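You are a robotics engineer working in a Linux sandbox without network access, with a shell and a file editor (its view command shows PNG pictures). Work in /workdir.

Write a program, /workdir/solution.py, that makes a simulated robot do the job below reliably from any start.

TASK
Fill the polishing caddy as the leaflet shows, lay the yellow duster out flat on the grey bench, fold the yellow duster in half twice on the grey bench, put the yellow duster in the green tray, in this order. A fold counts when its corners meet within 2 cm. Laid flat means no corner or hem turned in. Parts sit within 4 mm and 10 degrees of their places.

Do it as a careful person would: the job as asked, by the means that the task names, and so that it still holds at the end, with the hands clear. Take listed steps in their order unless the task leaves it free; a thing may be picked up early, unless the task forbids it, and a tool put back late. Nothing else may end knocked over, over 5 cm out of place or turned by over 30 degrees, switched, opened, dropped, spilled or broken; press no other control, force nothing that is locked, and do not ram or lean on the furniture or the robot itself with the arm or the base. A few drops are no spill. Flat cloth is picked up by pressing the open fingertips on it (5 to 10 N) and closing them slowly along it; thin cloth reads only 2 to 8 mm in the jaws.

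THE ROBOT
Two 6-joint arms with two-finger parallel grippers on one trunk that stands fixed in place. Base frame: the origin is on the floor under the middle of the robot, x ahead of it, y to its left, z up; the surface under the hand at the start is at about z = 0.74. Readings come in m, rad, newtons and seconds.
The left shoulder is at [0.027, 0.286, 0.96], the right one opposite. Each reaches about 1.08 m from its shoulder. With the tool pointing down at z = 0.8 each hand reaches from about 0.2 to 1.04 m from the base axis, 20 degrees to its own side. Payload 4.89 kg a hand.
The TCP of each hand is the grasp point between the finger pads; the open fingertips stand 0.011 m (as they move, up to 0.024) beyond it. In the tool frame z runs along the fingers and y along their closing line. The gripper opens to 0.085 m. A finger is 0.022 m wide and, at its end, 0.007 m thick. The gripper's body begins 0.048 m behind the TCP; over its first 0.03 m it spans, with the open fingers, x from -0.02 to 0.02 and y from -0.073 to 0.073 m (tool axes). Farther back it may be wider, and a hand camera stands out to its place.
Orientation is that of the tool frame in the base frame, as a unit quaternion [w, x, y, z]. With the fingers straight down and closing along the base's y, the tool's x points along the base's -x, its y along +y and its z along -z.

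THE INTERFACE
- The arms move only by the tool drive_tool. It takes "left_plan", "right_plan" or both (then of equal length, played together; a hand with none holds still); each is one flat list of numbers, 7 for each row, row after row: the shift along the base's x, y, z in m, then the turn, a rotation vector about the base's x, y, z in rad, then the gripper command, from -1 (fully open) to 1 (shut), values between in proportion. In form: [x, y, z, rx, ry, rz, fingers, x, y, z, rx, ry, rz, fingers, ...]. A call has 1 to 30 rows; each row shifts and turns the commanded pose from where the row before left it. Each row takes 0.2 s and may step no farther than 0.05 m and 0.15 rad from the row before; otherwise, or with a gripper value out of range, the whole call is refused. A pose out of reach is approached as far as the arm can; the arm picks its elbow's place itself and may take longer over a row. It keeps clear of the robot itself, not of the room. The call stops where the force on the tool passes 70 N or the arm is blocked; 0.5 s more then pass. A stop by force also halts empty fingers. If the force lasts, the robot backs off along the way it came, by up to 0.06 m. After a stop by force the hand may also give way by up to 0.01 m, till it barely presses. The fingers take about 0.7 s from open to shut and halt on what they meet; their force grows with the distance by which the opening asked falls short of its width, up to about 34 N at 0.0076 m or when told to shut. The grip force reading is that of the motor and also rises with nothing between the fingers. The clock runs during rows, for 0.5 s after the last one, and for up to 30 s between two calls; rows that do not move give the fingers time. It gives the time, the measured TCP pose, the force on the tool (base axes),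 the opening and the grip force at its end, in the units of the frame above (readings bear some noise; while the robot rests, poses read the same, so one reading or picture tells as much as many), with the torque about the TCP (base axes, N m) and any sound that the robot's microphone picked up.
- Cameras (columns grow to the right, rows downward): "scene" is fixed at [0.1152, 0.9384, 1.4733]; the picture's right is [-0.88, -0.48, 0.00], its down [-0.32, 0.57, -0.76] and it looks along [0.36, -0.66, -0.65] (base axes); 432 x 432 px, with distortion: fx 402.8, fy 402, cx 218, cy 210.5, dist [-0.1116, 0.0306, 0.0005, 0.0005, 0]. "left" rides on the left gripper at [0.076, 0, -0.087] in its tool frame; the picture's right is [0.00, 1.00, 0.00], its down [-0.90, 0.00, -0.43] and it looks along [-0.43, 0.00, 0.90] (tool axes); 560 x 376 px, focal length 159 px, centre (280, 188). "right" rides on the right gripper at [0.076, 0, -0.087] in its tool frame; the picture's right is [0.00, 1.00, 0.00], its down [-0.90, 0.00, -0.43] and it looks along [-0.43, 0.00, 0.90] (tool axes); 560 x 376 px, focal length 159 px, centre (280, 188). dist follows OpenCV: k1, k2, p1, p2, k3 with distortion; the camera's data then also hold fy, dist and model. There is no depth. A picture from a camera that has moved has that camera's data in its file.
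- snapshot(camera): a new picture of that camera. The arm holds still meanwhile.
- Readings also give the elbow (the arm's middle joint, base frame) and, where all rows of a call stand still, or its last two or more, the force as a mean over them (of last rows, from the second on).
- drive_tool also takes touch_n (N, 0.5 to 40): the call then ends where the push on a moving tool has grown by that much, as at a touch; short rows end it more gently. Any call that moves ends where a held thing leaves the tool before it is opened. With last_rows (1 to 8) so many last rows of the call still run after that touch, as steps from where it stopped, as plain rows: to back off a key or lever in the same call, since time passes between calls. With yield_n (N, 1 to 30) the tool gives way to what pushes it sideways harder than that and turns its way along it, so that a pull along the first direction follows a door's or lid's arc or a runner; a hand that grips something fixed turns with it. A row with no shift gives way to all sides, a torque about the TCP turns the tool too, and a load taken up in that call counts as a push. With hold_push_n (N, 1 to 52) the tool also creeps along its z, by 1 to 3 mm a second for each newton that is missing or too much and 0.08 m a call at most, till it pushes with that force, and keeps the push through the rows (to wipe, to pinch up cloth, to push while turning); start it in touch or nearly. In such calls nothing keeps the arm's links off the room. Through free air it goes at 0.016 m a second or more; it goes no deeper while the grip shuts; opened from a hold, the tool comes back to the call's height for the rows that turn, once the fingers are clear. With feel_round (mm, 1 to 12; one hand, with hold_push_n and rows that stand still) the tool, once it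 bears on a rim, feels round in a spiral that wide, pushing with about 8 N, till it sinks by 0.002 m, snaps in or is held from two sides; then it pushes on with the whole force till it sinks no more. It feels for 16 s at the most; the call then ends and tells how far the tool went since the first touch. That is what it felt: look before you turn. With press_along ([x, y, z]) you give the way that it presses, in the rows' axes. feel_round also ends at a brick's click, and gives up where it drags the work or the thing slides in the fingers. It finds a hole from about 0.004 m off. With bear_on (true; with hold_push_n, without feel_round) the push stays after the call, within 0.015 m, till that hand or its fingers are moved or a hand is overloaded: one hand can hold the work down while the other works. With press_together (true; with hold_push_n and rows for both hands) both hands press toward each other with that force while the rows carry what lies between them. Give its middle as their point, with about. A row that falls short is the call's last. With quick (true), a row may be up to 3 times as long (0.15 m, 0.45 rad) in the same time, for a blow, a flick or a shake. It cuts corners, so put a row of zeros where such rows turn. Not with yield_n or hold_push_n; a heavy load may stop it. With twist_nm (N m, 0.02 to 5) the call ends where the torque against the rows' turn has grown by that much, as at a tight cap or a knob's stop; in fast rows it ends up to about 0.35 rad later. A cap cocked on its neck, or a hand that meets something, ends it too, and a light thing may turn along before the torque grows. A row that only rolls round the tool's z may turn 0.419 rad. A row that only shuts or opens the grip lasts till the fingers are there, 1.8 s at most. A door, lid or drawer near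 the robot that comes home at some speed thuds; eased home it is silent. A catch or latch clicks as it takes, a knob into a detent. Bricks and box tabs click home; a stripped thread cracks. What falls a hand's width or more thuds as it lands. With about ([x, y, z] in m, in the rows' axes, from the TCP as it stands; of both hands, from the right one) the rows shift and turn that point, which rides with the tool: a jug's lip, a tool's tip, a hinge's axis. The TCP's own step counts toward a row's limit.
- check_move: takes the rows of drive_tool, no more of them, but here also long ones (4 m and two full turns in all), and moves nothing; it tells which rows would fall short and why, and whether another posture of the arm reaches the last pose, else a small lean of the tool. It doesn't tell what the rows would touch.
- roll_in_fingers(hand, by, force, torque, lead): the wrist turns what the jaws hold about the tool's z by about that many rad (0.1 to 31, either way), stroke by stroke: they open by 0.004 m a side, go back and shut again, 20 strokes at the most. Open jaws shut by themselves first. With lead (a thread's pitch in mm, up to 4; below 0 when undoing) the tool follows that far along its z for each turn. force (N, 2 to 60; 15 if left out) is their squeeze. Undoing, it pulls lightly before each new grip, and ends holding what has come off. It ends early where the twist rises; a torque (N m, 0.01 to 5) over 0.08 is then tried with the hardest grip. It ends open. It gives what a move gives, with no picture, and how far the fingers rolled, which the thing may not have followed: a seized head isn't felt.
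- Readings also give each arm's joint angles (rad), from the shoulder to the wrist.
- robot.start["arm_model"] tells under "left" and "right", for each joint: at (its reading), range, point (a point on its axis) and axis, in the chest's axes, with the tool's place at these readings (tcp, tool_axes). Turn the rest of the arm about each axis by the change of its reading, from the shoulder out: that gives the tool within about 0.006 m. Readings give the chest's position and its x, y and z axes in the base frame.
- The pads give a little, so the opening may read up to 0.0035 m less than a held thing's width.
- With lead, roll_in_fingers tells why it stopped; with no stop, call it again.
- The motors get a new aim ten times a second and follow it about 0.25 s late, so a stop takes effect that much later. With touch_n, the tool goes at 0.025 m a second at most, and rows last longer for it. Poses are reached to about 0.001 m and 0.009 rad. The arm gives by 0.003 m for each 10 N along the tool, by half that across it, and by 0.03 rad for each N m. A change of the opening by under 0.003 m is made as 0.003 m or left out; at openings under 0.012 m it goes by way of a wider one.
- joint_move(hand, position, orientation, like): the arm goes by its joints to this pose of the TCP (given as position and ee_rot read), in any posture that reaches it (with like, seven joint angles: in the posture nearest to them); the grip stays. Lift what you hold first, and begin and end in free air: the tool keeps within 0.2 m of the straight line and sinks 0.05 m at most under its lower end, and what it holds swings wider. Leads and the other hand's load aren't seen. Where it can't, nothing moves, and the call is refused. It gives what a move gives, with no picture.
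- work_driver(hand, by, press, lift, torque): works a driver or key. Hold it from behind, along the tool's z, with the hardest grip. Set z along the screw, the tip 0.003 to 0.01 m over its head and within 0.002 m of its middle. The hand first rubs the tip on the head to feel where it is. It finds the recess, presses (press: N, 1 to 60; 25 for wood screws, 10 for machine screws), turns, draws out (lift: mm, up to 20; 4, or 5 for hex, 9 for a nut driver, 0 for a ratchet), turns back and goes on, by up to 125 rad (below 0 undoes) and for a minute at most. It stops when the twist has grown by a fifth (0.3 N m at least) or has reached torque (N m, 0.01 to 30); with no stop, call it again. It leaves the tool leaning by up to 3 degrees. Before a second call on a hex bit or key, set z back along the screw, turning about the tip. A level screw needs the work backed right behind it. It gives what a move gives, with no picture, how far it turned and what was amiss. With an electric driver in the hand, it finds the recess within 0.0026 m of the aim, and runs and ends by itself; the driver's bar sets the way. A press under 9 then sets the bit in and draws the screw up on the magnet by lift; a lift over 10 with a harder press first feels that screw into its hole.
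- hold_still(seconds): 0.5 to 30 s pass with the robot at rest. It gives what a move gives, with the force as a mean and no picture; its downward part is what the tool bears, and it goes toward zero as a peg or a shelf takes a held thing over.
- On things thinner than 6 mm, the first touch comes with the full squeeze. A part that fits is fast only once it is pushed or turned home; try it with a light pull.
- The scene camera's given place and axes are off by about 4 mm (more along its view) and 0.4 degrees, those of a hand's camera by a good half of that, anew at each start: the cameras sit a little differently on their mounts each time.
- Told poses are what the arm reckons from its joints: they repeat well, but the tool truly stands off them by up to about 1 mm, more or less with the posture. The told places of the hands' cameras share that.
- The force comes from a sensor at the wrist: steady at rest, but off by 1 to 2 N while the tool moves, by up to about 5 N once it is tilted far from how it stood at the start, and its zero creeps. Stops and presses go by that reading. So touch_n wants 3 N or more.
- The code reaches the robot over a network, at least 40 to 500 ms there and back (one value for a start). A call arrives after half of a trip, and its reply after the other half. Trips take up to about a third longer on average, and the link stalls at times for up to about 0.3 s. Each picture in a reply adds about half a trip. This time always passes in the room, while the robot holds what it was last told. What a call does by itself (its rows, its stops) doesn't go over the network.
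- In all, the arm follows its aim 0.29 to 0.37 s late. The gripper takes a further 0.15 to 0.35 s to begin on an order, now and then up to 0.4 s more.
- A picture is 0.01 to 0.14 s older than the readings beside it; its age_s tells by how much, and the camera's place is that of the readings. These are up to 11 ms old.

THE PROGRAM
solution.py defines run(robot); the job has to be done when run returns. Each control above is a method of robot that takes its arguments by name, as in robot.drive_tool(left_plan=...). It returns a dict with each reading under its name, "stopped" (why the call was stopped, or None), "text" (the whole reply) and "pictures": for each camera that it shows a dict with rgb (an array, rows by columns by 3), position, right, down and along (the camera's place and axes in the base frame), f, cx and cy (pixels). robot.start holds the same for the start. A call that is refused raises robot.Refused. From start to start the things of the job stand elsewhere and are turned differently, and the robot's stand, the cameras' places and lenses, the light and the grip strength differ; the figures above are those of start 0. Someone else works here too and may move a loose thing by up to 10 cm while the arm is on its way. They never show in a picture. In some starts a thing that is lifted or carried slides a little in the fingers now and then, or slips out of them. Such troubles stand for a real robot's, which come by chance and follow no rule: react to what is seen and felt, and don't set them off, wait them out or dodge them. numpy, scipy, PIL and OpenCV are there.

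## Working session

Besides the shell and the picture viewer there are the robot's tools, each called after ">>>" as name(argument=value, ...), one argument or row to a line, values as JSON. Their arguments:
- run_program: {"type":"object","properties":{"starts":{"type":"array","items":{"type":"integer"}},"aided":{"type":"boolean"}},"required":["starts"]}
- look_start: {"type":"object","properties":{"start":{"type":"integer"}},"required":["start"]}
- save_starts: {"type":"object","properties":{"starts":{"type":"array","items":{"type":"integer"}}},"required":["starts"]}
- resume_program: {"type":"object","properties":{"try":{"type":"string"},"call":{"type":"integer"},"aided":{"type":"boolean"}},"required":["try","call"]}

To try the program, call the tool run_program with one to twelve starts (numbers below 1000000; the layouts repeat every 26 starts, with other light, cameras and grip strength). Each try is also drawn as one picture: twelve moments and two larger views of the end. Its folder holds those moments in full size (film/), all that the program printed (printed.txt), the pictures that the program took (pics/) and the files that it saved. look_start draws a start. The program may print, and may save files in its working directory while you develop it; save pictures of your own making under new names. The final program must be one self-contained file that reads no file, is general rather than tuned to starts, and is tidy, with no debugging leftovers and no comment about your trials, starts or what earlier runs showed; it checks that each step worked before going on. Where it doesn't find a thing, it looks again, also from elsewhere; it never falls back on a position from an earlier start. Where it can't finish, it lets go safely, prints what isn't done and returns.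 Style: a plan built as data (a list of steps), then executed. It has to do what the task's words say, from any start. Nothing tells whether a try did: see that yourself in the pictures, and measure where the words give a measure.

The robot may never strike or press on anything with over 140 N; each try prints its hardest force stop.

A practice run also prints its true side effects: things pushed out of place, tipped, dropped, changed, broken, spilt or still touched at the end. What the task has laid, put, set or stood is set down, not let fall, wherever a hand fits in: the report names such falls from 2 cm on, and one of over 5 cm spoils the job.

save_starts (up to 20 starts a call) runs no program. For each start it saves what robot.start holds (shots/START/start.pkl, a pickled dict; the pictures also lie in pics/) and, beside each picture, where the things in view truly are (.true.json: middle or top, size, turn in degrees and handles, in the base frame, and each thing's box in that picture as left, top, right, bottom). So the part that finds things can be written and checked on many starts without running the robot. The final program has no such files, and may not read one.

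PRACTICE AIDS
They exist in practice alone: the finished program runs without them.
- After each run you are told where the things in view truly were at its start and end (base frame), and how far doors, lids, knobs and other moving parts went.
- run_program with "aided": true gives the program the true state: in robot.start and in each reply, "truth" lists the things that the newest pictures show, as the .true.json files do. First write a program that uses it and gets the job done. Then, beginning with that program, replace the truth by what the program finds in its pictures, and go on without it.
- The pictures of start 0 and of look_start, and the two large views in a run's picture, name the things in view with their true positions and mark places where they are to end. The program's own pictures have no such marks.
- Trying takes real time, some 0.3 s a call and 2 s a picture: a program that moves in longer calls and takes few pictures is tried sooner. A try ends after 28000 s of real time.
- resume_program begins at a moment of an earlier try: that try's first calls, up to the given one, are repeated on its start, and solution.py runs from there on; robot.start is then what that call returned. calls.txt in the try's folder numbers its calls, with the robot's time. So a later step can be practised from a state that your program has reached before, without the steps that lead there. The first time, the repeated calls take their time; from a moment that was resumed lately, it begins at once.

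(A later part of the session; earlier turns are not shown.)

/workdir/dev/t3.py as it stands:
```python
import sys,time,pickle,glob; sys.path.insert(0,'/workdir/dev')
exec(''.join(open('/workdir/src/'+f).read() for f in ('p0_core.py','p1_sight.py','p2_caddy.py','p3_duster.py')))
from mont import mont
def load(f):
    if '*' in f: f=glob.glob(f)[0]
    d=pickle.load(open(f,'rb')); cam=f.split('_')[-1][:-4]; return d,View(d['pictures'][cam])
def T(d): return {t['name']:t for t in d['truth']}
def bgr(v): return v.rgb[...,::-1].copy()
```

```bash
cd /workdir; cat dev/run_full.py; cat dev/mkfull.sh dev/mk.sh; cat dev/devlog.py | head -120; ls runs | tail -20
```

```text
CAP=4300
def traced(robot,cls,names):
    for n in names:
        def w(f,n=n):
            def g(self,*a,**k):
                if _time.time()-robot.t0>CAP: raise RuntimeError('dev cap')
                if cls is DusterWork: robot.cloth=True
                robot.note('>',n,*[x.name if isinstance(x,Part) else (x.part.name,x.centre.round(3).tolist(),x.axis.round(2).tolist(),round(float(x.fit),2)) for x in a if isinstance(x,(Part,Pose))])
                try: r=f(self,*a,**k)
                except (Trouble,ValueError,IndexError) as t:
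                    robot.note('!!',n,type(t).__name__ if not isinstance(t,Trouble) else '',t)
                    if n in BRIEF: brief(robot,n+' FAILED')
                    raise
                if isinstance(r,Outline):
                    robot.note('<',n,'box',r.box.centre,round(r.box.yaw,3),r.box.size,'share',round(r.share,3),'gaps',mm(np.linalg.norm(r.edge - r.box.corners()[:, None], axis=-1).min(1)),'hem',bool(r.far_hem()),'broad',bool(r.far_corners()))
                elif n=='find_tray':
                    t=robot.thing('green tray'); robot.note('<',n,r.centre,round(math.degrees(r.yaw),1),'true',t and (t['centre'],(t['yaw']+45)%90-45))
                elif isinstance(r,Pose): robot.note('<',n,r.centre.round(3).tolist(),round(float(r.fit),2))
                elif isinstance(r,Box): pass
                elif r is not None: robot.note('<',n,r,*([robot.rd[h+'_finger_gap'] for h in HANDS] if n in('pinch','scoop','take_fold') else []))
                if n=='find_space': robot.note('origin',self.origin)
                if n in BRIEF: brief(robot,n)
                if n=='check': print('caddy t',round(robot.rd['time']),'real',round(_time.time()-robot.t0))
                return r
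            g.__name__=n; return g
        setattr(cls,n,w(getattr(cls,n)))
BRIEF=('smooth_corners','fold_once','fold_again','put_in_tray','check_tray')
def brief(robot,tag):
    d=robot.thing('yellow duster')
    if d:
        o=np.array(d['own_corners']); D=sorted(round(1000*np.linalg.norm(o[i]-o[j])) for i in range(4) for j in range(i))
        print(tag,'t',round(robot.rd['time']),D[:2] if D[2]>200 and D[0]<200 else D[-1] if D[-1]<200 else D[:4]); robot.note('=',tag,d['lies_open'],d['top_z'],D,mm(o-o.mean(0)))
_run=run
def run(robot):
    robot=Spy(robot); robot.cloth=False
    traced(robot,CaddyWork,['advance','shift','examine','take','insert','is_seated','let_go','check'])
    traced(robot,DusterWork,['find_space','find_tray','slide_tray','outline','outline_in','pinch','let_go','hanging_length','trail','take_tips','take_ends','spread','shake_out','is_sharp','stroke','stretch','lay_flat','smooth_corners','fold_once','fold_again','scoop','take_fold','pat','turn_end_over','put_in_tray','check_tray'])
    try: _run(robot)
    except RuntimeError as e: print('CAP',e)
    print('end t',round(robot.rd['time']),'real',round(_time.time()-robot.t0))
#!/bin/bash
cd /workdir; cat src/p0_core.py src/p1_sight.py src/p2_caddy.py src/p3_duster.py src/p4_plan.py dev/devlog.py dev/cl2.py dev/${1:-run_full}.py > solution.py && python -c "import solution"
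#!/bin/bash
cd /workdir; cat src/p0_core.py src/p1_sight.py src/p2_caddy.py $(ls src/p3_*.py 2>/dev/null) dev/devlog.py dev/cl2.py dev/$1.py > solution.py && python -c "import solution"

# ---------------------------------------------------------------- dev only
import json as _json, time as _time, pickle as _pickle
class Spy:
    """Logs calls, and keeps pictures with their truth."""
    def __init__(s, robot):
        s.r = robot; s.start = robot.start; s.Refused = robot.Refused; s.n = 0; s.t0 = _time.time(); s.last = s.rd = robot.start; s.k = 0
        s.log = open('log.txt', 'w')
    def __getattr__(s, name):
        f = getattr(s.r, name)
        def call(**kw):
            r = f(**kw); s.n += 1
            if name == 'check_move': return r
            s.last = r
            if 'time' in r: s.rd = r
            o = {k: (len(v) // 7 if k.endswith('_plan') else v) for k, v in kw.items()}
            hs = [h for h in ('left', 'right') if h + '_plan' in kw or kw.get('hand') == h]
            line = f"#{s.n} t={r.get('time','')} real={_time.time()-s.t0:.0f} {name} {o} " + ' '.join(f"{h}:p={r[h+'_position']} F={r[h+'_wrist_force']} gap={r[h+'_finger_gap']} gf={r[h+'_grasp_force']}" for h in hs)
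            if r.get('stopped'): line += ' STOP ' + r['stopped'][:110]
            extra = [l for l in r['text'].split('\n') if not l.startswith(('left', 'right', 'chest', 'time', 'taken', 'stopped in'))]
            if extra: line += ' TEXT ' + ' | '.join(extra)[:300]
            if name == 'snapshot':
                s.k += 1
                _pickle.dump({**s.rd, **r}, open(f'snap{s.k:03d}_{kw["camera"]}.pkl', 'wb'))
                line += f' snap{s.k:03d}'
                d = s.thing('yellow duster')
                if d and s.cloth: line += f" open={d['lies_open']} top={d['top_z']} own={d['own_corners']}"
            s.log.write(line + '\n'); s.log.flush()
            return r
        return call
    cloth = True
    def thing(s, name):
        for t in s.last.get('truth') or []:
            if t['name'] == name: return t
    def note(s, *a):
        s.log.write('   ' + ' '.join(str(np.round(x, 4).tolist()) if isinstance(x, (np.ndarray, float)) else str(x) for x in a) + '\n'); s.log.flush()
072_start11
073_start11
074_start11
075_start11
076_start11
077_start11
078_start27
078_start28
078_start29
078_start30
078_start31
078_start33
078_start34
078_start36
078_start38
078_start40
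078_start42
078_start44
079_start11
080_start11
```

```bash
cd /workdir; for s in 28 38 42; do echo == $s; cut -c1-170 runs/078_start$s/log.txt | grep -v "snap" | tail -90; done
```

```text
== 28
   < hanging_length 0.2716
   > hanging_length
#519 t=1027.3 real=3697 drive_tool {'left_plan': 12} left:p=[0.5437, 0.1925, 1.2406] F=[0.4, 0.2, 1.0] gap=0.0029 gf=39.9
   < hanging_length 0.2676
   > hanging_length
#521 t=1030.8 real=3716 drive_tool {'left_plan': 12} left:p=[0.5438, 0.1924, 1.2407] F=[0.5, -0.3, 1.5] gap=0.0029 gf=40.2
   < hanging_length 0.2776
   > hanging_length
#523 t=1034.2 real=3736 drive_tool {'left_plan': 12} left:p=[0.5435, 0.1925, 1.2407] F=[1.0, 0.2, 1.0] gap=0.0029 gf=39.5
   < hanging_length 0.2736
   > hanging_length
#525 t=1037.6 real=3756 drive_tool {'left_plan': 12} left:p=[0.5437, 0.1926, 1.2407] F=[0.6, 0.3, 0.9] gap=0.0023 gf=39.3
   < hanging_length 0.2916
#527 t=1043.0 real=3786 drive_tool {'left_plan': 21} left:p=[0.5431, 0.4928, 0.8277] F=[0.8, 0.1, 1.0] gap=0.0023 gf=40.2
   < trail 0.2716
   > take_tips
   > outline
#528 t=1046.7 real=3803 drive_tool {'right_plan': 14} right:p=[0.6049, 0.1529, 0.9788] F=[-0.7, 0.0, 0.9] gap=0.0848 gf=0.0
   > outline_in
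   < outline_in box [0.5127, 0.4031] 0.127 [0.163, 0.3383] share 0.366 gaps [29, 81, 36, 25] hem False broad True
   < outline box [0.5127, 0.4031] 0.127 [0.163, 0.3383] share 0.366 gaps [29, 81, 36, 25] hem False broad True
   > pinch
#530 t=1051.2 real=3823 drive_tool {'right_plan': 13} right:p=[0.513, 0.2561, 0.7795] F=[-0.3, 0.1, 1.9] gap=0.0404 gf=0.0
#531 t=1052.9 real=3831 drive_tool {'right_plan': 1, 'touch_n': 4} right:p=[0.5129, 0.256, 0.7651] F=[-0.1, -0.1, 2.8] gap=0.0408 gf=0.2 STOP stopped in row 1 (right hand
#532 t=1060.7 real=3871 drive_tool {'right_plan': 7, 'hold_push_n': 7} right:p=[0.5129, 0.2563, 0.7666] F=[-0.2, 1.2, 5.9] gap=0.0036 gf=10.5
#533 t=1062.8 real=3882 drive_tool {'right_plan': 7} right:p=[0.5126, 0.2555, 0.7767] F=[-0.3, -0.2, 1.1] gap=0.0029 gf=40.1
   < pinch True 0.0023 0.0029
   > spread
#534 t=1069.6 real=3927 drive_tool {'left_plan': 30, 'right_plan': 30} left:p=[0.5667, 0.4077, 0.9289] F=[-0.2, -13.4, 1.3] gap=0.002 gf=39.9 right:p=[0.539, 0.1821, 0.93
#535 t=1071.7 real=3942 drive_tool {'left_plan': 7, 'right_plan': 7} left:p=[0.5919, 0.4074, 1.0894] F=[1.1, -15.7, 1.5] gap=0.002 gf=39.8 right:p=[0.5928, 0.1808, 1.0887
#536 t=1072.9 real=3949 drive_tool {'left_plan': 3, 'right_plan': 3, 'touch_n': 3.5} left:p=[0.5919, 0.4069, 1.0891] F=[0.6, -5.5, 1.1] gap=0.0023 gf=39.8 right:p=[0.5933
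#537 t=1078.3 real=3989 drive_tool {'left_plan': 23, 'right_plan': 23} left:p=[0.4536, 0.4043, 0.7773] F=[-0.3, -1.1, 8.3] gap=0.0023 gf=39.8 right:p=[0.4547, 0.1834, 0.7
   < spread 0.2175
#538 t=1085.1 real=4026 drive_tool {'left_plan': 2} left:p=[0.4532, 0.4039, 0.7781] F=[0.6, -1.9, 2.1] gap=0.0384 gf=0.0
#539 t=1087.5 real=4040 drive_tool {'left_plan': 5} left:p=[0.4506, 0.4115, 0.8975] F=[1.0, -0.4, 0.7] gap=0.0404 gf=0.0
   > outline
#540 t=1088.6 real=4046 drive_tool {'left_plan': 2} left:p=[0.4499, 0.4112, 0.9503] F=[0.4, 0.1, 1.0] gap=0.0404 gf=0.1
#541 t=1091.8 real=4061 drive_tool {'left_plan': 12} left:p=[0.6051, 0.2938, 1.0293] F=[0.1, 0.2, 1.0] gap=0.0852 gf=0.0
   > outline_in
   < outline_in box [0.4686, 0.3279] 0.05 [0.1278, 0.2966] share 0.301 gaps [49, 19, 2, 30] hem False broad False
   < outline box [0.4686, 0.3279] 0.05 [0.1278, 0.2966] share 0.301 gaps [49, 19, 2, 30] hem False broad False
   > take_tips
   > outline
#543 t=1093.0 real=4067 drive_tool {'left_plan': 1} left:p=[0.6043, 0.2928, 1.0293] F=[0.6, 0.1, 1.2] gap=0.0852 gf=0.0
   > outline_in
   < outline_in box [0.4678, 0.3279] 0.053 [0.1282, 0.2973] share 0.302 gaps [49, 19, 2, 30] hem False broad False
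   < outline box [0.4678, 0.3279] 0.053 [0.1282, 0.2973] share 0.302 gaps [49, 19, 2, 30] hem False broad False
   !! take_tips  the other hand is in the way
   !! lay_flat  the other hand is in the way
   > let_go
#545 t=1095.1 real=4077 drive_tool {'left_plan': 2} left:p=[0.6041, 0.2928, 1.0293] F=[1.0, -0.3, 0.6] gap=0.0404 gf=0.1
#546 t=1097.8 real=4091 drive_tool {'left_plan': 10} left:p=[0.4431, 0.6931, 1.0006] F=[0.7, -0.7, 1.5] gap=0.0852 gf=0.1
#547 t=1103.6 real=4126 drive_tool {'right_plan': 25} right:p=[0.523, 0.2937, 0.7905] F=[-0.9, 0.4, 1.7] gap=0.0023 gf=39.9
#548 t=1105.3 real=4132 drive_tool {'right_plan': 2} right:p=[0.5232, 0.2937, 0.7907] F=[-1.1, 0.4, 1.5] gap=0.0404 gf=0.1
#549 t=1107.1 real=4139 drive_tool {'right_plan': 5} right:p=[0.5203, 0.2862, 0.8994] F=[0.1, 0.5, 0.7] gap=0.0404 gf=0.1
#550 t=1108.2 real=4141 drive_tool {'right_plan': 2} right:p=[0.5203, 0.2861, 0.9502] F=[-0.4, 0.4, 0.5] gap=0.0404 gf=0.0
#551 t=1111.6 real=4146 drive_tool {'right_plan': 12} right:p=[0.4433, -0.1068, 0.9989] F=[-0.4, 0.3, 1.7] gap=0.0852 gf=0.1
   > find_space
#552 t=1112.7 real=4147 drive_tool {'right_plan': 1} right:p=[0.4883, -0.1063, 1.0005] F=[-0.4, -0.3, 0.8] gap=0.0852 gf=0.1
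#553 t=1116.0 real=4152 drive_tool {'left_plan': 9} left:p=[0.5143, 0.294, 1.0003] F=[-0.1, 0.4, 1.6] gap=0.0852 gf=0.0
   origin [0.3935, 0.2932]
   > find_tray
#555 t=1119.3 real=4158 drive_tool {'left_plan': 7} left:p=[0.658, 0.567, 1.0504] F=[0.9, -0.1, 1.5] gap=0.0852 gf=0.1
#557 t=1121.2 real=4162 drive_tool {'left_plan': 3} left:p=[0.6187, 0.6484, 1.0004] F=[0.2, 0.2, 0.7] gap=0.0852 gf=0.0
   < find_tray [0.5436, 0.6469] 0.0 true ([0.544, 0.648, 0.751], 0.0)
   > lay_flat
   > outline
#559 t=1124.8 real=4168 drive_tool {'left_plan': 8} left:p=[0.6052, 0.2947, 1.0296] F=[1.0, 0.0, 1.0] gap=0.0852 gf=0.1
   > outline_in
   < outline_in box [0.5855, 0.3542] 0.131 [0.1924, 0.16] share 0.218 gaps [31, 60, 29, 10] hem False broad False
   < outline box [0.5855, 0.3542] 0.131 [0.1924, 0.16] share 0.218 gaps [31, 60, 29, 10] hem False broad False
   > take_ends
   > take_tips
   > outline
#561 t=1127.0 real=4173 drive_tool {'left_plan': 1} left:p=[0.6042, 0.292, 1.0296] F=[1.2, 0.7, 0.9] gap=0.0852 gf=0.0
   > outline_in
   < outline_in box [0.5845, 0.3536] 0.16 [0.1922, 0.1593] share 0.218 gaps [31, 61, 30, 8] hem False broad False
   < outline box [0.5845, 0.3536] 0.16 [0.1922, 0.1593] share 0.218 gaps [31, 61, 30, 8] hem False broad False
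   > pinch
#563 t=1129.4 real=4179 drive_tool {'left_plan': 7} left:p=[0.5172, 0.3258, 0.7795] F=[0.4, 0.4, 1.9] gap=0.0404 gf=0.0
#564 t=1131.1 real=4187 drive_tool {'left_plan': 1, 'touch_n': 4} left:p=[0.5179, 0.3262, 0.7651] F=[0.7, 0.2, 3.1] gap=0.0404 gf=0.0 STOP stopped in row 1 (left hand): t
#565 t=1138.8 real=4230 drive_tool {'left_plan': 7, 'hold_push_n': 7} left:p=[0.518, 0.3256, 0.7662] F=[0.6, 1.0, 6.9] gap=0.004 gf=3.7
#566 t=1141.0 real=4241 drive_tool {'left_plan': 7} left:p=[0.5177, 0.3255, 0.7778] F=[0.6, 0.1, 1.1] gap=0.0023 gf=39.1
   < pinch True 0.0023 0.0852
   > trail
#567 t=1145.3 real=4268 drive_tool {'left_plan': 18} left:p=[0.5434, 0.1935, 1.2393] F=[0.3, 0.3, 0.3] gap=0.0023 gf=39.7
#568 t=1148.9 real=4284 drive_tool {'right_plan': 14} right:p=[0.4834, -0.1067, 1.0199] F=[-3.4, 1.0, 5.5] gap=0.0852 gf=0.1
   > hanging_length
#569 t=1153.5 real=4307 drive_tool {'left_plan': 19} left:p=[0.5437, 0.1937, 1.2391] F=[0.7, -0.1, 0.5] gap=0.0023 gf=39.5
   < hanging_length 0.2836
== 38
   < outline_in box [0.4925, 0.2964] -0.397 [0.1739, 0.2951] share 0.263 gaps [2, 43, 97, 0] hem False broad False
   < outline box [0.4925, 0.2964] -0.397 [0.1739, 0.2951] share 0.263 gaps [2, 43, 97, 0] hem False broad False
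#956 t=938.6 real=3666 drive_tool {'right_plan': 2} right:p=[0.5048, 0.1288, 0.7741] F=[-0.4, -0.7, -0.2] gap=0.0403 gf=0.1
#957 t=940.6 real=3670 drive_tool {'right_plan': 5} right:p=[0.5021, 0.1216, 0.9001] F=[0.0, -0.3, -0.2] gap=0.0403 gf=0.1
#958 t=941.9 real=3672 drive_tool {'right_plan': 2} right:p=[0.5019, 0.1215, 0.9493] F=[0.1, -0.6, 0.0] gap=0.0403 gf=0.1
#959 t=945.3 real=3677 drive_tool {'right_plan': 12} right:p=[0.4925, -0.1555, 0.9998] F=[0.6, -0.3, -0.4] gap=0.0847 gf=0.1
   > outline
#960 t=946.5 real=3679 drive_tool {'left_plan': 1} left:p=[0.6536, 0.2444, 1.0304] F=[-1.5, 1.1, -0.7] gap=0.0851 gf=0.1
   > outline_in
   < outline_in box [0.4927, 0.2863] -0.37 [0.1767, 0.3147] share 0.272 gaps [0, 42, 103, 13] hem False broad False
   < outline box [0.4927, 0.2863] -0.37 [0.1767, 0.3147] share 0.272 gaps [0, 42, 103, 13] hem False broad False
   > take_ends
   > take_tips
   > outline
#962 t=948.0 real=3682 drive_tool {'left_plan': 1} left:p=[0.6542, 0.2446, 1.0294] F=[-1.4, 0.8, -0.2] gap=0.0851 gf=0.1
   > outline_in
   < outline_in box [0.4923, 0.2846] -0.365 [0.1756, 0.3128] share 0.273 gaps [3, 39, 102, 13] hem False broad False
   < outline box [0.4923, 0.2846] -0.365 [0.1756, 0.3128] share 0.273 gaps [3, 39, 102, 13] hem False broad False
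   > pinch
#964 t=951.0 real=3689 drive_tool {'left_plan': 8} left:p=[0.5009, 0.1429, 0.7787] F=[-1.6, 1.0, 0.4] gap=0.0407 gf=0.1
#965 t=952.8 real=3697 drive_tool {'left_plan': 1, 'touch_n': 4} left:p=[0.5017, 0.1432, 0.7659] F=[-1.8, 1.1, 1.9] gap=0.0407 gf=0.3 STOP stopped in row 1 (left hand): t
#966 t=961.1 real=3745 drive_tool {'left_plan': 7, 'hold_push_n': 7} left:p=[0.5019, 0.1426, 0.7667] F=[-2.6, 1.8, 7.4] gap=0.0053 gf=5.8
#967 t=963.4 real=3758 drive_tool {'left_plan': 7} left:p=[0.5008, 0.1431, 0.7786] F=[-1.1, 0.5, -0.5] gap=0.0027 gf=35.1
   < pinch True 0.0027 0.0847
   > trail
#968 t=967.9 real=3784 drive_tool {'left_plan': 18} left:p=[0.5931, 0.1442, 1.2386] F=[-1.9, 0.8, -1.0] gap=0.0027 gf=34.1
#969 t=971.6 real=3801 drive_tool {'right_plan': 14} right:p=[0.533, -0.1556, 1.019] F=[-2.0, -0.7, -1.6] gap=0.0847 gf=0.0
   > hanging_length
#970 t=977.7 real=3830 drive_tool {'left_plan': 26} left:p=[0.5934, 0.1437, 1.2391] F=[-1.4, 0.7, -0.5] gap=0.0027 gf=34.6
   < hanging_length 0.3236
   > hanging_length
#972 t=981.4 real=3847 drive_tool {'left_plan': 12} left:p=[0.5935, 0.1437, 1.239] F=[-1.8, 0.6, -0.4] gap=0.0023 gf=35.1
   < hanging_length 0.3396
   > hanging_length
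#974 t=985.2 real=3866 drive_tool {'left_plan': 12} left:p=[0.5933, 0.1434, 1.239] F=[-1.2, 0.5, -0.6] gap=0.0023 gf=35.0
   < hanging_length 0.3216
   > hanging_length
#976 t=989.2 real=3884 drive_tool {'left_plan': 12} left:p=[0.5934, 0.1433, 1.2386] F=[-1.4, 0.8, -0.7] gap=0.0023 gf=34.6
   < hanging_length 0.3836
   > hanging_length
#978 t=993.0 real=3901 drive_tool {'left_plan': 12} left:p=[0.5932, 0.1437, 1.2386] F=[-1.4, 0.7, -0.7] gap=0.0023 gf=34.4
   < hanging_length 0.3836
#980 t=997.9 real=3926 drive_tool {'left_plan': 18} left:p=[0.5932, 0.4441, 0.9208] F=[-1.6, 0.4, -0.2] gap=0.0023 gf=34.6
   < trail 0.3636
   > take_tips
   > outline
#981 t=1001.6 real=3944 drive_tool {'right_plan': 14} right:p=[0.6528, 0.1054, 0.9802] F=[0.0, -0.4, 0.3] gap=0.0847 gf=0.0
   > outline_in
   < outline_in box [0.5869, 0.3317] 0.095 [0.1431, 0.3922] share 0.386 gaps [11, 40, 81, 19] hem False broad False
   < outline box [0.5869, 0.3317] 0.095 [0.1431, 0.3922] share 0.386 gaps [11, 40, 81, 19] hem False broad False
   > pinch
#983 t=1004.2 real=3958 drive_tool {'right_plan': 6} right:p=[0.6442, 0.1693, 0.7792] F=[0.4, -0.6, 0.2] gap=0.0399 gf=0.0
#984 t=1006.0 real=3966 drive_tool {'right_plan': 1, 'touch_n': 4} right:p=[0.6439, 0.1697, 0.7655] F=[-0.1, -0.8, 2.4] gap=0.0399 gf=0.1 STOP stopped in row 1 (right han
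#985 t=1014.1 real=4011 drive_tool {'right_plan': 7, 'hold_push_n': 7} right:p=[0.6445, 0.1695, 0.7669] F=[-0.8, -1.0, 7.9] gap=0.0053 gf=5.8
#986 t=1016.4 real=4023 drive_tool {'right_plan': 7} right:p=[0.6434, 0.1693, 0.7768] F=[0.3, 0.1, -0.2] gap=0.0023 gf=34.7
   < pinch True 0.0023 0.0023
   > spread
#987 t=1023.3 real=4071 drive_tool {'left_plan': 30, 'right_plan': 30} left:p=[0.5751, 0.396, 0.9292] F=[-0.6, -2.3, -1.3] gap=0.0023 gf=35.0 right:p=[0.6317, 0.0944, 0.9
#988 t=1025.6 real=4086 drive_tool {'left_plan': 7, 'right_plan': 7} left:p=[0.6428, 0.3982, 1.0887] F=[-1.1, -2.3, -0.8] gap=0.0023 gf=34.6 right:p=[0.6443, 0.0925, 1.08
#989 t=1027.2 real=4096 drive_tool {'left_plan': 2, 'right_plan': 2, 'touch_n': 3.5} left:p=[0.6424, 0.4073, 1.0886] F=[-0.7, -4.4, -0.8] gap=0.0023 gf=34.7 right:p=[0.64
#990 t=1032.7 real=4132 drive_tool {'left_plan': 23, 'right_plan': 23} left:p=[0.5032, 0.4023, 0.775] F=[-1.3, -2.3, -0.2] gap=0.0023 gf=35.3 right:p=[0.5029, 0.0861, 0.7
   < spread 0.3166
#991 t=1034.6 real=4144 drive_tool {'left_plan': 2} left:p=[0.5032, 0.4027, 0.7745] F=[-1.1, -0.4, -0.5] gap=0.0403 gf=0.1
#992 t=1036.7 real=4157 drive_tool {'left_plan': 5} left:p=[0.4998, 0.4107, 0.9003] F=[-1.7, 1.1, -1.1] gap=0.0403 gf=0.1
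   > outline
#993 t=1038.0 real=4163 drive_tool {'left_plan': 2} left:p=[0.4994, 0.4108, 0.9499] F=[-1.2, 0.5, -1.0] gap=0.0403 gf=0.0
#994 t=1041.3 real=4181 drive_tool {'left_plan': 12} left:p=[0.6547, 0.2436, 1.0298] F=[-1.9, 1.2, -0.3] gap=0.0851 gf=0.1
   > outline_in
   < outline_in box [0.5559, 0.2381] 0.072 [0.1917, 0.3053] share 0.379 gaps [99, 14, 13, 72] hem False broad False
   < outline box [0.5559, 0.2381] 0.072 [0.1917, 0.3053] share 0.379 gaps [99, 14, 13, 72] hem False broad False
   > take_tips
   > outline
#996 t=1042.9 real=4191 drive_tool {'left_plan': 1} left:p=[0.6543, 0.2453, 1.0297] F=[-1.6, 0.8, -0.8] gap=0.0851 gf=0.1
   > outline_in
   < outline_in box [0.5561, 0.2371] 0.068 [0.1916, 0.3063] share 0.38 gaps [99, 14, 13, 74] hem False broad False
   < outline box [0.5561, 0.2371] 0.068 [0.1916, 0.3063] share 0.38 gaps [99, 14, 13, 74] hem False broad False
#998 t=1045.1 real=4206 drive_tool {'right_plan': 4} right:p=[0.4934, 0.0828, 0.7767] F=[-1.0, -1.2, -1.1] gap=0.0023 gf=34.6
   > pinch
#999 t=1048.2 real=4225 drive_tool {'left_plan': 11} left:p=[0.6272, 0.1725, 0.7794] F=[-1.4, 0.4, -0.4] gap=0.0399 gf=0.1
#1000 t=1050.1 real=4236 drive_tool {'left_plan': 1, 'touch_n': 4} left:p=[0.627, 0.1731, 0.7638] F=[-1.5, 0.5, 1.5] gap=0.0403 gf=0.3 STOP stopped in row 1 (left hand): 
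#1001 t=1054.6 real=4267 drive_tool {'left_plan': 7, 'hold_push_n': 7} left:p=[0.6268, 0.1725, 0.7652] F=[-2.5, 1.0, 6.6] gap=0.0023 gf=34.7
#1002 t=1056.9 real=4282 drive_tool {'left_plan': 7} left:p=[0.6263, 0.1731, 0.7759] F=[-1.4, 0.3, -1.0] gap=0.0023 gf=34.6
   < pinch True 0.0023 0.0023
   > spread
#1003 t=1060.6 real=4310 drive_tool {'left_plan': 14, 'right_plan': 14} left:p=[0.6432, 0.3201, 1.0895] F=[-0.7, -1.7, -1.4] gap=0.0023 gf=34.4 right:p=[0.6423, 0.1675, 1
#1004 t=1062.4 real=4320 drive_tool {'left_plan': 3, 'right_plan': 3, 'touch_n': 3.5} left:p=[0.6433, 0.3345, 1.0893] F=[-0.6, -2.6, -1.6] gap=0.0023 gf=34.5 right:p=[0.6
#1005 t=1067.9 real=4355 drive_tool {'left_plan': 23, 'right_plan': 23} left:p=[0.503, 0.3304, 0.7758] F=[-1.4, -0.9, 0.6] gap=0.0023 gf=34.9 right:p=[0.5028, 0.1587, 0.7
   < spread 0.1724
#1006 t=1069.8 real=4366 drive_tool {'left_plan': 2} left:p=[0.5028, 0.3304, 0.7758] F=[-1.3, -0.7, -0.4] gap=0.0403 gf=0.0
#1007 t=1071.7 real=4377 drive_tool {'left_plan': 5} left:p=[0.4997, 0.3426, 0.8993] F=[-1.8, 0.5, -1.3] gap=0.0403 gf=0.0
== 42
   > pinch
#488 t=990.4 real=3613 drive_tool {'left_plan': 16, 'right_plan': 16} left:p=[0.587, 0.4504, 0.7795] F=[0.7, 0.4, 0.9] gap=0.0401 gf=0.2 right:p=[0.5653, 0.1654, 0.7785] 
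#489 t=992.1 real=3621 drive_tool {'left_plan': 1, 'right_plan': 1, 'touch_n': 4} left:p=[0.5874, 0.4506, 0.7644] F=[1.0, 0.4, 1.6] gap=0.0401 gf=0.4 right:p=[0.5653, 0.1
#490 t=1000.2 real=3666 drive_tool {'left_plan': 7, 'right_plan': 7, 'hold_push_n': 7} left:p=[0.5875, 0.451, 0.7656] F=[-1.0, -0.3, 7.8] gap=0.0029 gf=9.6 right:p=[0.565
#491 t=1002.4 real=3678 drive_tool {'left_plan': 7, 'right_plan': 7} left:p=[0.5872, 0.4508, 0.7767] F=[0.2, -0.2, 0.2] gap=0.0025 gf=37.2 right:p=[0.5649, 0.1649, 0.7766
   < pinch True 0.0025 0.0021
   > spread
#492 t=1005.7 real=3697 drive_tool {'left_plan': 13, 'right_plan': 13} left:p=[0.5944, 0.4335, 1.0909] F=[0.5, -0.6, -0.4] gap=0.0025 gf=36.5 right:p=[0.595, 0.1553, 1.09
#493 t=1007.3 real=3704 drive_tool {'left_plan': 2, 'right_plan': 2, 'touch_n': 3.5} left:p=[0.5949, 0.446, 1.0905] F=[0.5, -2.5, 0.3] gap=0.0025 gf=36.8 right:p=[0.5943,
#494 t=1012.5 real=3732 drive_tool {'left_plan': 22, 'right_plan': 22} left:p=[0.4548, 0.4417, 0.7749] F=[0.8, 0.0, 2.0] gap=0.0025 gf=36.9 right:p=[0.4557, 0.1469, 0.775
   < spread 0.2943
#495 t=1014.3 real=3740 drive_tool {'left_plan': 2} left:p=[0.4547, 0.4416, 0.7749] F=[0.5, -0.4, 1.3] gap=0.0405 gf=0.1
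#496 t=1016.1 real=3749 drive_tool {'left_plan': 5} left:p=[0.4518, 0.4495, 0.9] F=[0.9, 0.0, -0.2] gap=0.0405 gf=0.1
   !! lay_flat  the duster does not lie flat
   > let_go
#497 t=1017.2 real=3753 drive_tool {'left_plan': 2} left:p=[0.4516, 0.4498, 0.8999] F=[1.0, 0.0, -0.1] gap=0.0405 gf=0.1
#498 t=1018.4 real=3757 drive_tool {'left_plan': 2} left:p=[0.4521, 0.4502, 0.9501] F=[0.4, -0.5, -0.1] gap=0.0405 gf=0.1
#499 t=1021.5 real=3770 drive_tool {'left_plan': 12} left:p=[0.4448, 0.6953, 1.0001] F=[0.5, -0.8, 0.6] gap=0.0851 gf=0.0
#500 t=1027.5 real=3801 drive_tool {'right_plan': 26} right:p=[0.525, 0.2944, 0.7914] F=[0.7, -0.4, 0.6] gap=0.0021 gf=36.8
#501 t=1029.2 real=3809 drive_tool {'right_plan': 2} right:p=[0.5252, 0.2944, 0.7911] F=[0.5, -0.4, 0.2] gap=0.0401 gf=0.0
#502 t=1031.0 real=3816 drive_tool {'right_plan': 5} right:p=[0.5214, 0.2866, 0.9004] F=[0.2, 0.7, 0.9] gap=0.0405 gf=0.1
#503 t=1032.1 real=3818 drive_tool {'right_plan': 2} right:p=[0.5222, 0.2864, 0.9494] F=[0.6, 0.4, 0.0] gap=0.0405 gf=0.0
#504 t=1035.5 real=3823 drive_tool {'right_plan': 12} right:p=[0.4439, -0.1057, 0.9998] F=[0.0, 1.0, 0.7] gap=0.0851 gf=0.1
   > find_space
#505 t=1036.6 real=3824 drive_tool {'right_plan': 1} right:p=[0.4899, -0.1053, 0.9996] F=[0.5, 0.4, 0.3] gap=0.0851 gf=0.1
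#506 t=1039.3 real=3828 drive_tool {'left_plan': 9} left:p=[0.5151, 0.2935, 0.9997] F=[0.5, -0.2, 0.4] gap=0.0851 gf=0.1
   origin [0.3955, 0.2946]
   > find_tray
#508 t=1041.7 real=3832 drive_tool {'left_plan': 7} left:p=[0.6613, 0.5697, 1.0502] F=[0.6, -0.2, 0.4] gap=0.0851 gf=0.1
#510 t=1043.3 real=3835 drive_tool {'left_plan': 3} left:p=[0.6217, 0.6516, 1.0007] F=[0.7, 0.5, 0.8] gap=0.0851 gf=0.1
   < find_tray [0.5456, 0.6512] 0.0 true ([0.544, 0.65, 0.751], 0.0)
   > lay_flat
   > outline
#512 t=1047.1 real=3842 drive_tool {'left_plan': 8} left:p=[0.6067, 0.2955, 1.0306] F=[0.7, 0.1, 0.4] gap=0.0851 gf=0.1
   > outline_in
   < outline_in box [0.5997, 0.3247] -0.639 [0.1732, 0.1749] share 0.24 gaps [48, 33, 19, 20] hem False broad False
   < outline box [0.5997, 0.3247] -0.639 [0.1732, 0.1749] share 0.24 gaps [48, 33, 19, 20] hem False broad False
   > take_ends
   > take_tips
   > outline
#514 t=1049.2 real=3846 drive_tool {'left_plan': 1} left:p=[0.606, 0.2936, 1.0296] F=[0.5, -0.3, 0.4] gap=0.0851 gf=0.2
   > outline_in
   < outline_in box [0.5998, 0.3251] -0.632 [0.1738, 0.175] share 0.24 gaps [48, 34, 19, 20] hem False broad False
   < outline box [0.5998, 0.3251] -0.632 [0.1738, 0.175] share 0.24 gaps [48, 34, 19, 20] hem False broad False
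   > pinch
#516 t=1054.0 real=3855 drive_tool {'left_plan': 19} left:p=[0.5916, 0.2458, 0.7784] F=[0.3, -0.1, 1.2] gap=0.0405 gf=0.1
#517 t=1055.5 real=3863 drive_tool {'left_plan': 1, 'touch_n': 4} left:p=[0.592, 0.2454, 0.7684] F=[1.0, 0.1, 1.6] gap=0.0405 gf=0.2 STOP stopped in row 1 (left hand): th
#518 t=1064.0 real=3914 drive_tool {'left_plan': 7, 'hold_push_n': 7} left:p=[0.5923, 0.2465, 0.768] F=[-0.3, 0.2, 7.5] gap=0.0065 gf=9.4
#519 t=1066.8 real=3931 drive_tool {'left_plan': 7} left:p=[0.5918, 0.2465, 0.7791] F=[0.7, 0.1, 0.5] gap=0.0025 gf=36.7
   < pinch True 0.0025 0.0851
   > trail
#520 t=1071.0 real=3963 drive_tool {'left_plan': 17} left:p=[0.5457, 0.1946, 1.2394] F=[0.9, -0.1, 0.3] gap=0.0025 gf=36.8
#521 t=1074.7 real=3981 drive_tool {'right_plan': 14} right:p=[0.4858, -0.1054, 1.0198] F=[2.7, -2.1, 1.7] gap=0.0851 gf=0.1
   > hanging_length
#522 t=1076.6 real=3990 drive_tool {'left_plan': 6} left:p=[0.5459, 0.1947, 1.2403] F=[1.0, -0.1, 0.0] gap=0.0025 gf=36.8
   < hanging_length 0.2056
   > hanging_length
#524 t=1080.0 real=4009 drive_tool {'left_plan': 12} left:p=[0.5458, 0.1948, 1.2398] F=[1.0, 0.2, 0.5] gap=0.0025 gf=36.1
   < hanging_length 0.2896
   > hanging_length
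#526 t=1083.4 real=4026 drive_tool {'left_plan': 12} left:p=[0.5461, 0.1942, 1.2403] F=[0.1, 0.4, 0.6] gap=0.0025 gf=36.5
   < hanging_length 0.2976
   > hanging_length
#528 t=1086.8 real=4043 drive_tool {'left_plan': 12} left:p=[0.5459, 0.1942, 1.2399] F=[0.8, 0.0, 0.5] gap=0.0025 gf=37.1
   < hanging_length 0.2996
   > hanging_length
#530 t=1090.1 real=4061 drive_tool {'left_plan': 12} left:p=[0.5461, 0.1942, 1.2398] F=[0.7, -0.2, 0.5] gap=0.0025 gf=37.2
   < hanging_length 0.3036
#532 t=1095.3 real=4092 drive_tool {'left_plan': 21} left:p=[0.5455, 0.4948, 0.8407] F=[0.9, -0.5, 0.8] gap=0.0025 gf=37.1
   < trail 0.2836
   > take_tips
   > outline
#533 t=1099.0 real=4110 drive_tool {'right_plan': 14} right:p=[0.6061, 0.1546, 0.9804] F=[1.1, -0.4, 0.5] gap=0.0851 gf=0.1
   > outline_in
   < outline_in box [0.5557, 0.3925] 0.126 [0.1317, 0.3718] share 0.38 gaps [15, 43, 37, 40] hem False broad False
   < outline box [0.5557, 0.3925] 0.126 [0.1317, 0.3718] share 0.38 gaps [15, 43, 37, 40] hem False broad False
   > pinch
#535 t=1101.6 real=4121 drive_tool {'right_plan': 8} right:p=[0.5528, 0.235, 0.7781] F=[1.1, 0.5, 1.2] gap=0.0405 gf=0.0
#536 t=1103.3 real=4128 drive_tool {'right_plan': 1, 'touch_n': 4} right:p=[0.5534, 0.2351, 0.764] F=[1.1, -0.3, 2.5] gap=0.0409 gf=0.8 STOP stopped in row 1 (right hand)
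#537 t=1111.3 real=4169 drive_tool {'right_plan': 7, 'hold_push_n': 7} right:p=[0.5534, 0.2353, 0.7653] F=[-0.8, -1.0, 8.1] gap=0.0032 gf=4.0
#538 t=1113.4 real=4179 drive_tool {'right_plan': 7} right:p=[0.553, 0.2342, 0.7759] F=[0.5, 0.3, 0.4] gap=0.0025 gf=36.9
   < pinch True 0.0025 0.0025
   > spread
#539 t=1120.2 real=4229 drive_tool {'left_plan': 30, 'right_plan': 30} left:p=[0.5516, 0.4251, 0.9302] F=[0.9, -0.5, -0.2] gap=0.0025 gf=37.2 right:p=[0.559, 0.1656, 0.92
#540 t=1122.3 real=4244 drive_tool {'left_plan': 7, 'right_plan': 7} left:p=[0.5957, 0.4252, 1.0908] F=[0.8, -1.0, -0.3] gap=0.0025 gf=36.3 right:p=[0.595, 0.1654, 1.0883
#541 t=1124.0 real=4255 drive_tool {'left_plan': 2, 'right_plan': 2, 'touch_n': 3.5} left:p=[0.5948, 0.4397, 1.0903] F=[0.9, -3.4, 0.3] gap=0.0025 gf=36.6 right:p=[0.5945
#542 t=1129.4 real=4291 drive_tool {'left_plan': 23, 'right_plan': 23} left:p=[0.4563, 0.4353, 0.7764] F=[0.7, -1.6, 4.9] gap=0.0025 gf=37.1 right:p=[0.4567, 0.1535, 0.77
   < spread 0.2811
#543 t=1131.6 real=4305 drive_tool {'left_plan': 2} left:p=[0.4567, 0.4352, 0.7762] F=[1.6, -0.4, 0.6] gap=0.0405 gf=0.0
#544 t=1133.3 real=4315 drive_tool {'left_plan': 5} left:p=[0.4529, 0.4437, 0.8983] F=[0.9, -0.2, 0.0] gap=0.0405 gf=0.0
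```

```bash
cd /workdir; cat dev/story.py; cat dev/vq.py; python dev/story.py 0 '078_start42' '078_start28' | tail -5
```

```text
import sys,re
exec(open('/workdir/dev/t3.py').read())
def story(run):
    out=[];ims=[];last=None;names=[]
    for l in open(run+'/log.txt'):
        l=l.strip()
        m=re.search(r'snap(\d+) ?(open=\S+)?',l)
        if l.startswith('#') and 'snapshot' in l: last=re.search(r' snap(\d+)',l).group(1); op=re.search(r'open=(\S+)',l); op=op and op.group(1)
        if l.startswith('#') and 'STOP' in l and 'as much as was asked' not in l: out.append('[STOP '+l.split('STOP')[1][14:70]+']')
        if l.startswith("< outline_in"): out.append(f'({last}:{op})'); ims.append(last)
        elif l.startswith(('< hanging','< spread')): out.append(l[2:3].upper()+'='+l.split()[-1][:5])
        elif l.startswith(('< scoop','< turn_end')): out.append(l[2:])
        elif l.startswith('< pinch'): out.append('pinch '+' '.join(x for x in l.split()[2:] if x!='True' and (x=='False' or float(x)<0.02)))
        elif l.startswith('!!') and not l.startswith(('!! uncover',)): out.append(l)
        elif l.startswith(('> take_ends','> shake','> fold','> put','> slide','> let_go','> smooth','> stroke','> stretch')): out.append('|'+l[2:].upper())
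    return ' '.join(out),ims
def top(run,k,size=0.56,px=200,origin=None):
    d,v=load(f'{run}/snap{int(k):03d}*'); t=T(d).get('yellow duster')
    c=np.array(t['centre'][:2]) if origin is None else origin
    g=Grid(c-size/2,c+size/2,size/px); im=v.sample(bgr(v),g.points(0.742))
    if t:
        for i,o in enumerate(t['own_corners']):
            p=g.index(o)[::-1].round().astype(int); cv2.circle(im,tuple(p.tolist()),3,[(0,0,255),(255,0,0),(255,0,255),(0,160,0)][i],-1 if o[2]<0.75 else 1)
    return im[::-1,::-1].copy()
if __name__=='__main__':
    ims=[];lab=[]
    for r in sys.argv[2:]:
        for run in sorted(glob.glob('runs/'+r)):
            s,ks=story(run); print(run[5:],s,'\n')
            n=int(sys.argv[1])
            if n:
                ks=ks[:n]; ims+=[top(run,k,0.5,170) for k in ks]+[np.zeros((171,171,3),np.uint8)]*(-len(ks)%9); lab+=[run.split('start')[1]+':'+k.lstrip('0') for k in ks]+['']*(-len(ks)%9)
    if ims: mont(ims,'view/a.png',9,1,lab)
exec(open('/workdir/dev/t3.py').read())
# usage: vq.py cols size run:k,k ...   contrast-stretched views of the duster
cols=int(sys.argv[1]); size=float(sys.argv[2]); px=1600//cols; ims=[];lab=[]
for a in sys.argv[3:]:
    r,ks=a.split(':'); run=glob.glob('runs/'+r)[0]
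    for k in ks.split(','):
        d,v=load(f'{run}/snap{int(k):03d}*'); t=T(d)['yellow duster']; c=np.array(t['centre'][:2])
        g=Grid(c-size/2,c+size/2,size/(px-1)); p=v.project(g.points(0.752)).astype(np.float32)
        im=cv2.remap(bgr(v),p[...,0],p[...,1],cv2.INTER_CUBIC); m=v.sample(v.match('duster'),g.points(0.752))>0.5
        G=im[...,1].astype(float); med=np.median(G[m]); e=np.clip(150+(G/med-1)*450,0,255).astype(np.uint8)
        im=np.where(m[...,None],np.dstack([e//2,e,e]),im)
        for i,o in enumerate(t['own_corners']):
            q=g.index(v.on_plane(v.project(o),0.752))[::-1].round().astype(int); cv2.circle(im,tuple(q.tolist()),3,[(0,0,255),(255,0,0),(255,0,255),(0,160,0)][i],-1)
        ims.append(im[::-1,::-1].copy()[:px,:px]); lab.append(run[5:8]+'_'+run.split('start')[1]+':'+k)
mont(ims,'view/a.png',cols,1,lab)
078_start42 |SLIDE_TRAY (069:0.19) |TAKE_ENDS (070:0.19) pinch 0.0032 H=0.329 H=0.343 H=0.355 H=0.369 H=0.313 (076:0.35) pinch 0.0032 0.0029 S=0.348 (077:0.3) (078:0.3) pinch 0.0025 0.0025 S=0.309 (079:0.43) (080:0.44) |TAKE_ENDS (081:0.44) pinch 0.0025 H=0.347 H=0.355 H=0.399 H=0.393 H=0.345 (087:0.3) pinch 0.0025 0.0025 S=0.325 (088:0.42) (089:0.44) |TAKE_ENDS (090:0.44) pinch 0.0032 H=0.327 H=0.265 H=0.309 H=0.311 H=0.313 (096:0.44) pinch 0.0029 0.0025 S=0.327 (097:0.42) (098:0.42) pinch 0.0025 0.0025 S=0.248 (099:0.44) (100:0.47) |TAKE_ENDS (101:0.47) pinch 0.004 H=0.305 H=0.333 H=0.281 H=0.301 H=0.303 (107:0.25) pinch 0.0029 0.0025 S=0.331 (108:0.29) (109:0.29) pinch 0.0025 0.0025 S=0.280 (110:0.59) (111:0.6) (112:0.6) pinch 0.0021 0.0021 S=0.292 (113:0.61) (114:0.61) |SHAKE_OUT pinch 0.0025 0.0025 S=0.300 (115:0.71) (116:0.71) (117:0.71) pinch 0.0025 0.0025 S=0.292 (118:0.65) (119:0.65) |SHAKE_OUT pinch 0.0025 0.0025 S=0.288 (120:0.75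) (121:0.75) (122:0.75) pinch 0.0025 0.0021 S=0.294 !! lay_flat  the duster does not lie flat |LET_GO (126:0.25) |TAKE_ENDS (127:0.25) pinch 0.0025 H=0.205 H=0.289 H=0.297 H=0.299 H=0.303 (133:0.32) pinch 0.0025 0.0025 S=0.281 

078_start28 [STOP w 2 (right hand): the held thing left the tool; the comm] !! insert  stopped in row 2 (right hand): the held thing left the tool; the commanded pose is now the measured one !! advance  stopped in row 2 (right hand): the held thing left the tool; the commanded pose is now the measured one |LET_GO POLISH BOTTLE [STOP w 2 (right hand): the held thing left the tool; the comm] !! insert  stopped in row 2 (right hand): the held thing left the tool; the commanded pose is now the measured one !! advance  stopped in row 2 (right hand): the held thing left the tool; the commanded pose is now the measured one |LET_GO POLISH BOTTLE |SLIDE_TRAY (094:0.2) |TAKE_ENDS (095:0.2) pinch 0.0023 H=0.275 H=0.299 H=0.305 H=0.285 H=0.311 (101:0.29) pinch 0.002 0.0048 S=0.222 (102:0.29) (103:0.29) pinch 0.0032 0.0032 S=0.147 (104:0.2) (105:0.26) |TAKE_ENDS (106:0.26) pinch False 0.0 (107:0.27) pinch 0.0023 H=0.329 H=0.339 H=0.353 H=0.367 H=0.385 (113:0.38) pinch 0.0023 0.0032 S=0.353 (114:0.28) (115:0.28) pinch False 0.0 0.0032 (116:0.28) pinch 0.0032 0.0032 S=0.233 (117:0.27) (118:0.28) |TAKE_ENDS (119:0.28) pinch 0.0023 H=0.377 H=0.407 H=0.387 H=0.353 H=0.323 (125:0.27) pinch 0.0023 0.0044 !! spread  the duster slipped out of the fingers !! lay_flat  the duster slipped out of the fingers |LET_GO (129:0.19) |TAKE_ENDS (130:0.19) pinch 0.0032 H=0.269 H=0.273 H=0.271 H=0.259 H=0.277 (136:0.26) !! take_tips  the other hand is in the way !! take_ends  the other hand is in the way !! lay_flat  the other hand is in the way |LET_GO (140:0.21) |TAKE_ENDS (141:0.21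) pinch 0.0044 H=0.271 H=0.267 H=0.277 H=0.273 H=0.291 (147:0.34) pinch 0.0023 0.0029 S=0.217 (148:0.31) (149:0.31) !! take_tips  the other hand is in the way !! lay_flat  the other hand is in the way |LET_GO (153:0.23) |TAKE_ENDS (154:0.23) pinch 0.0023 H=0.283 
```

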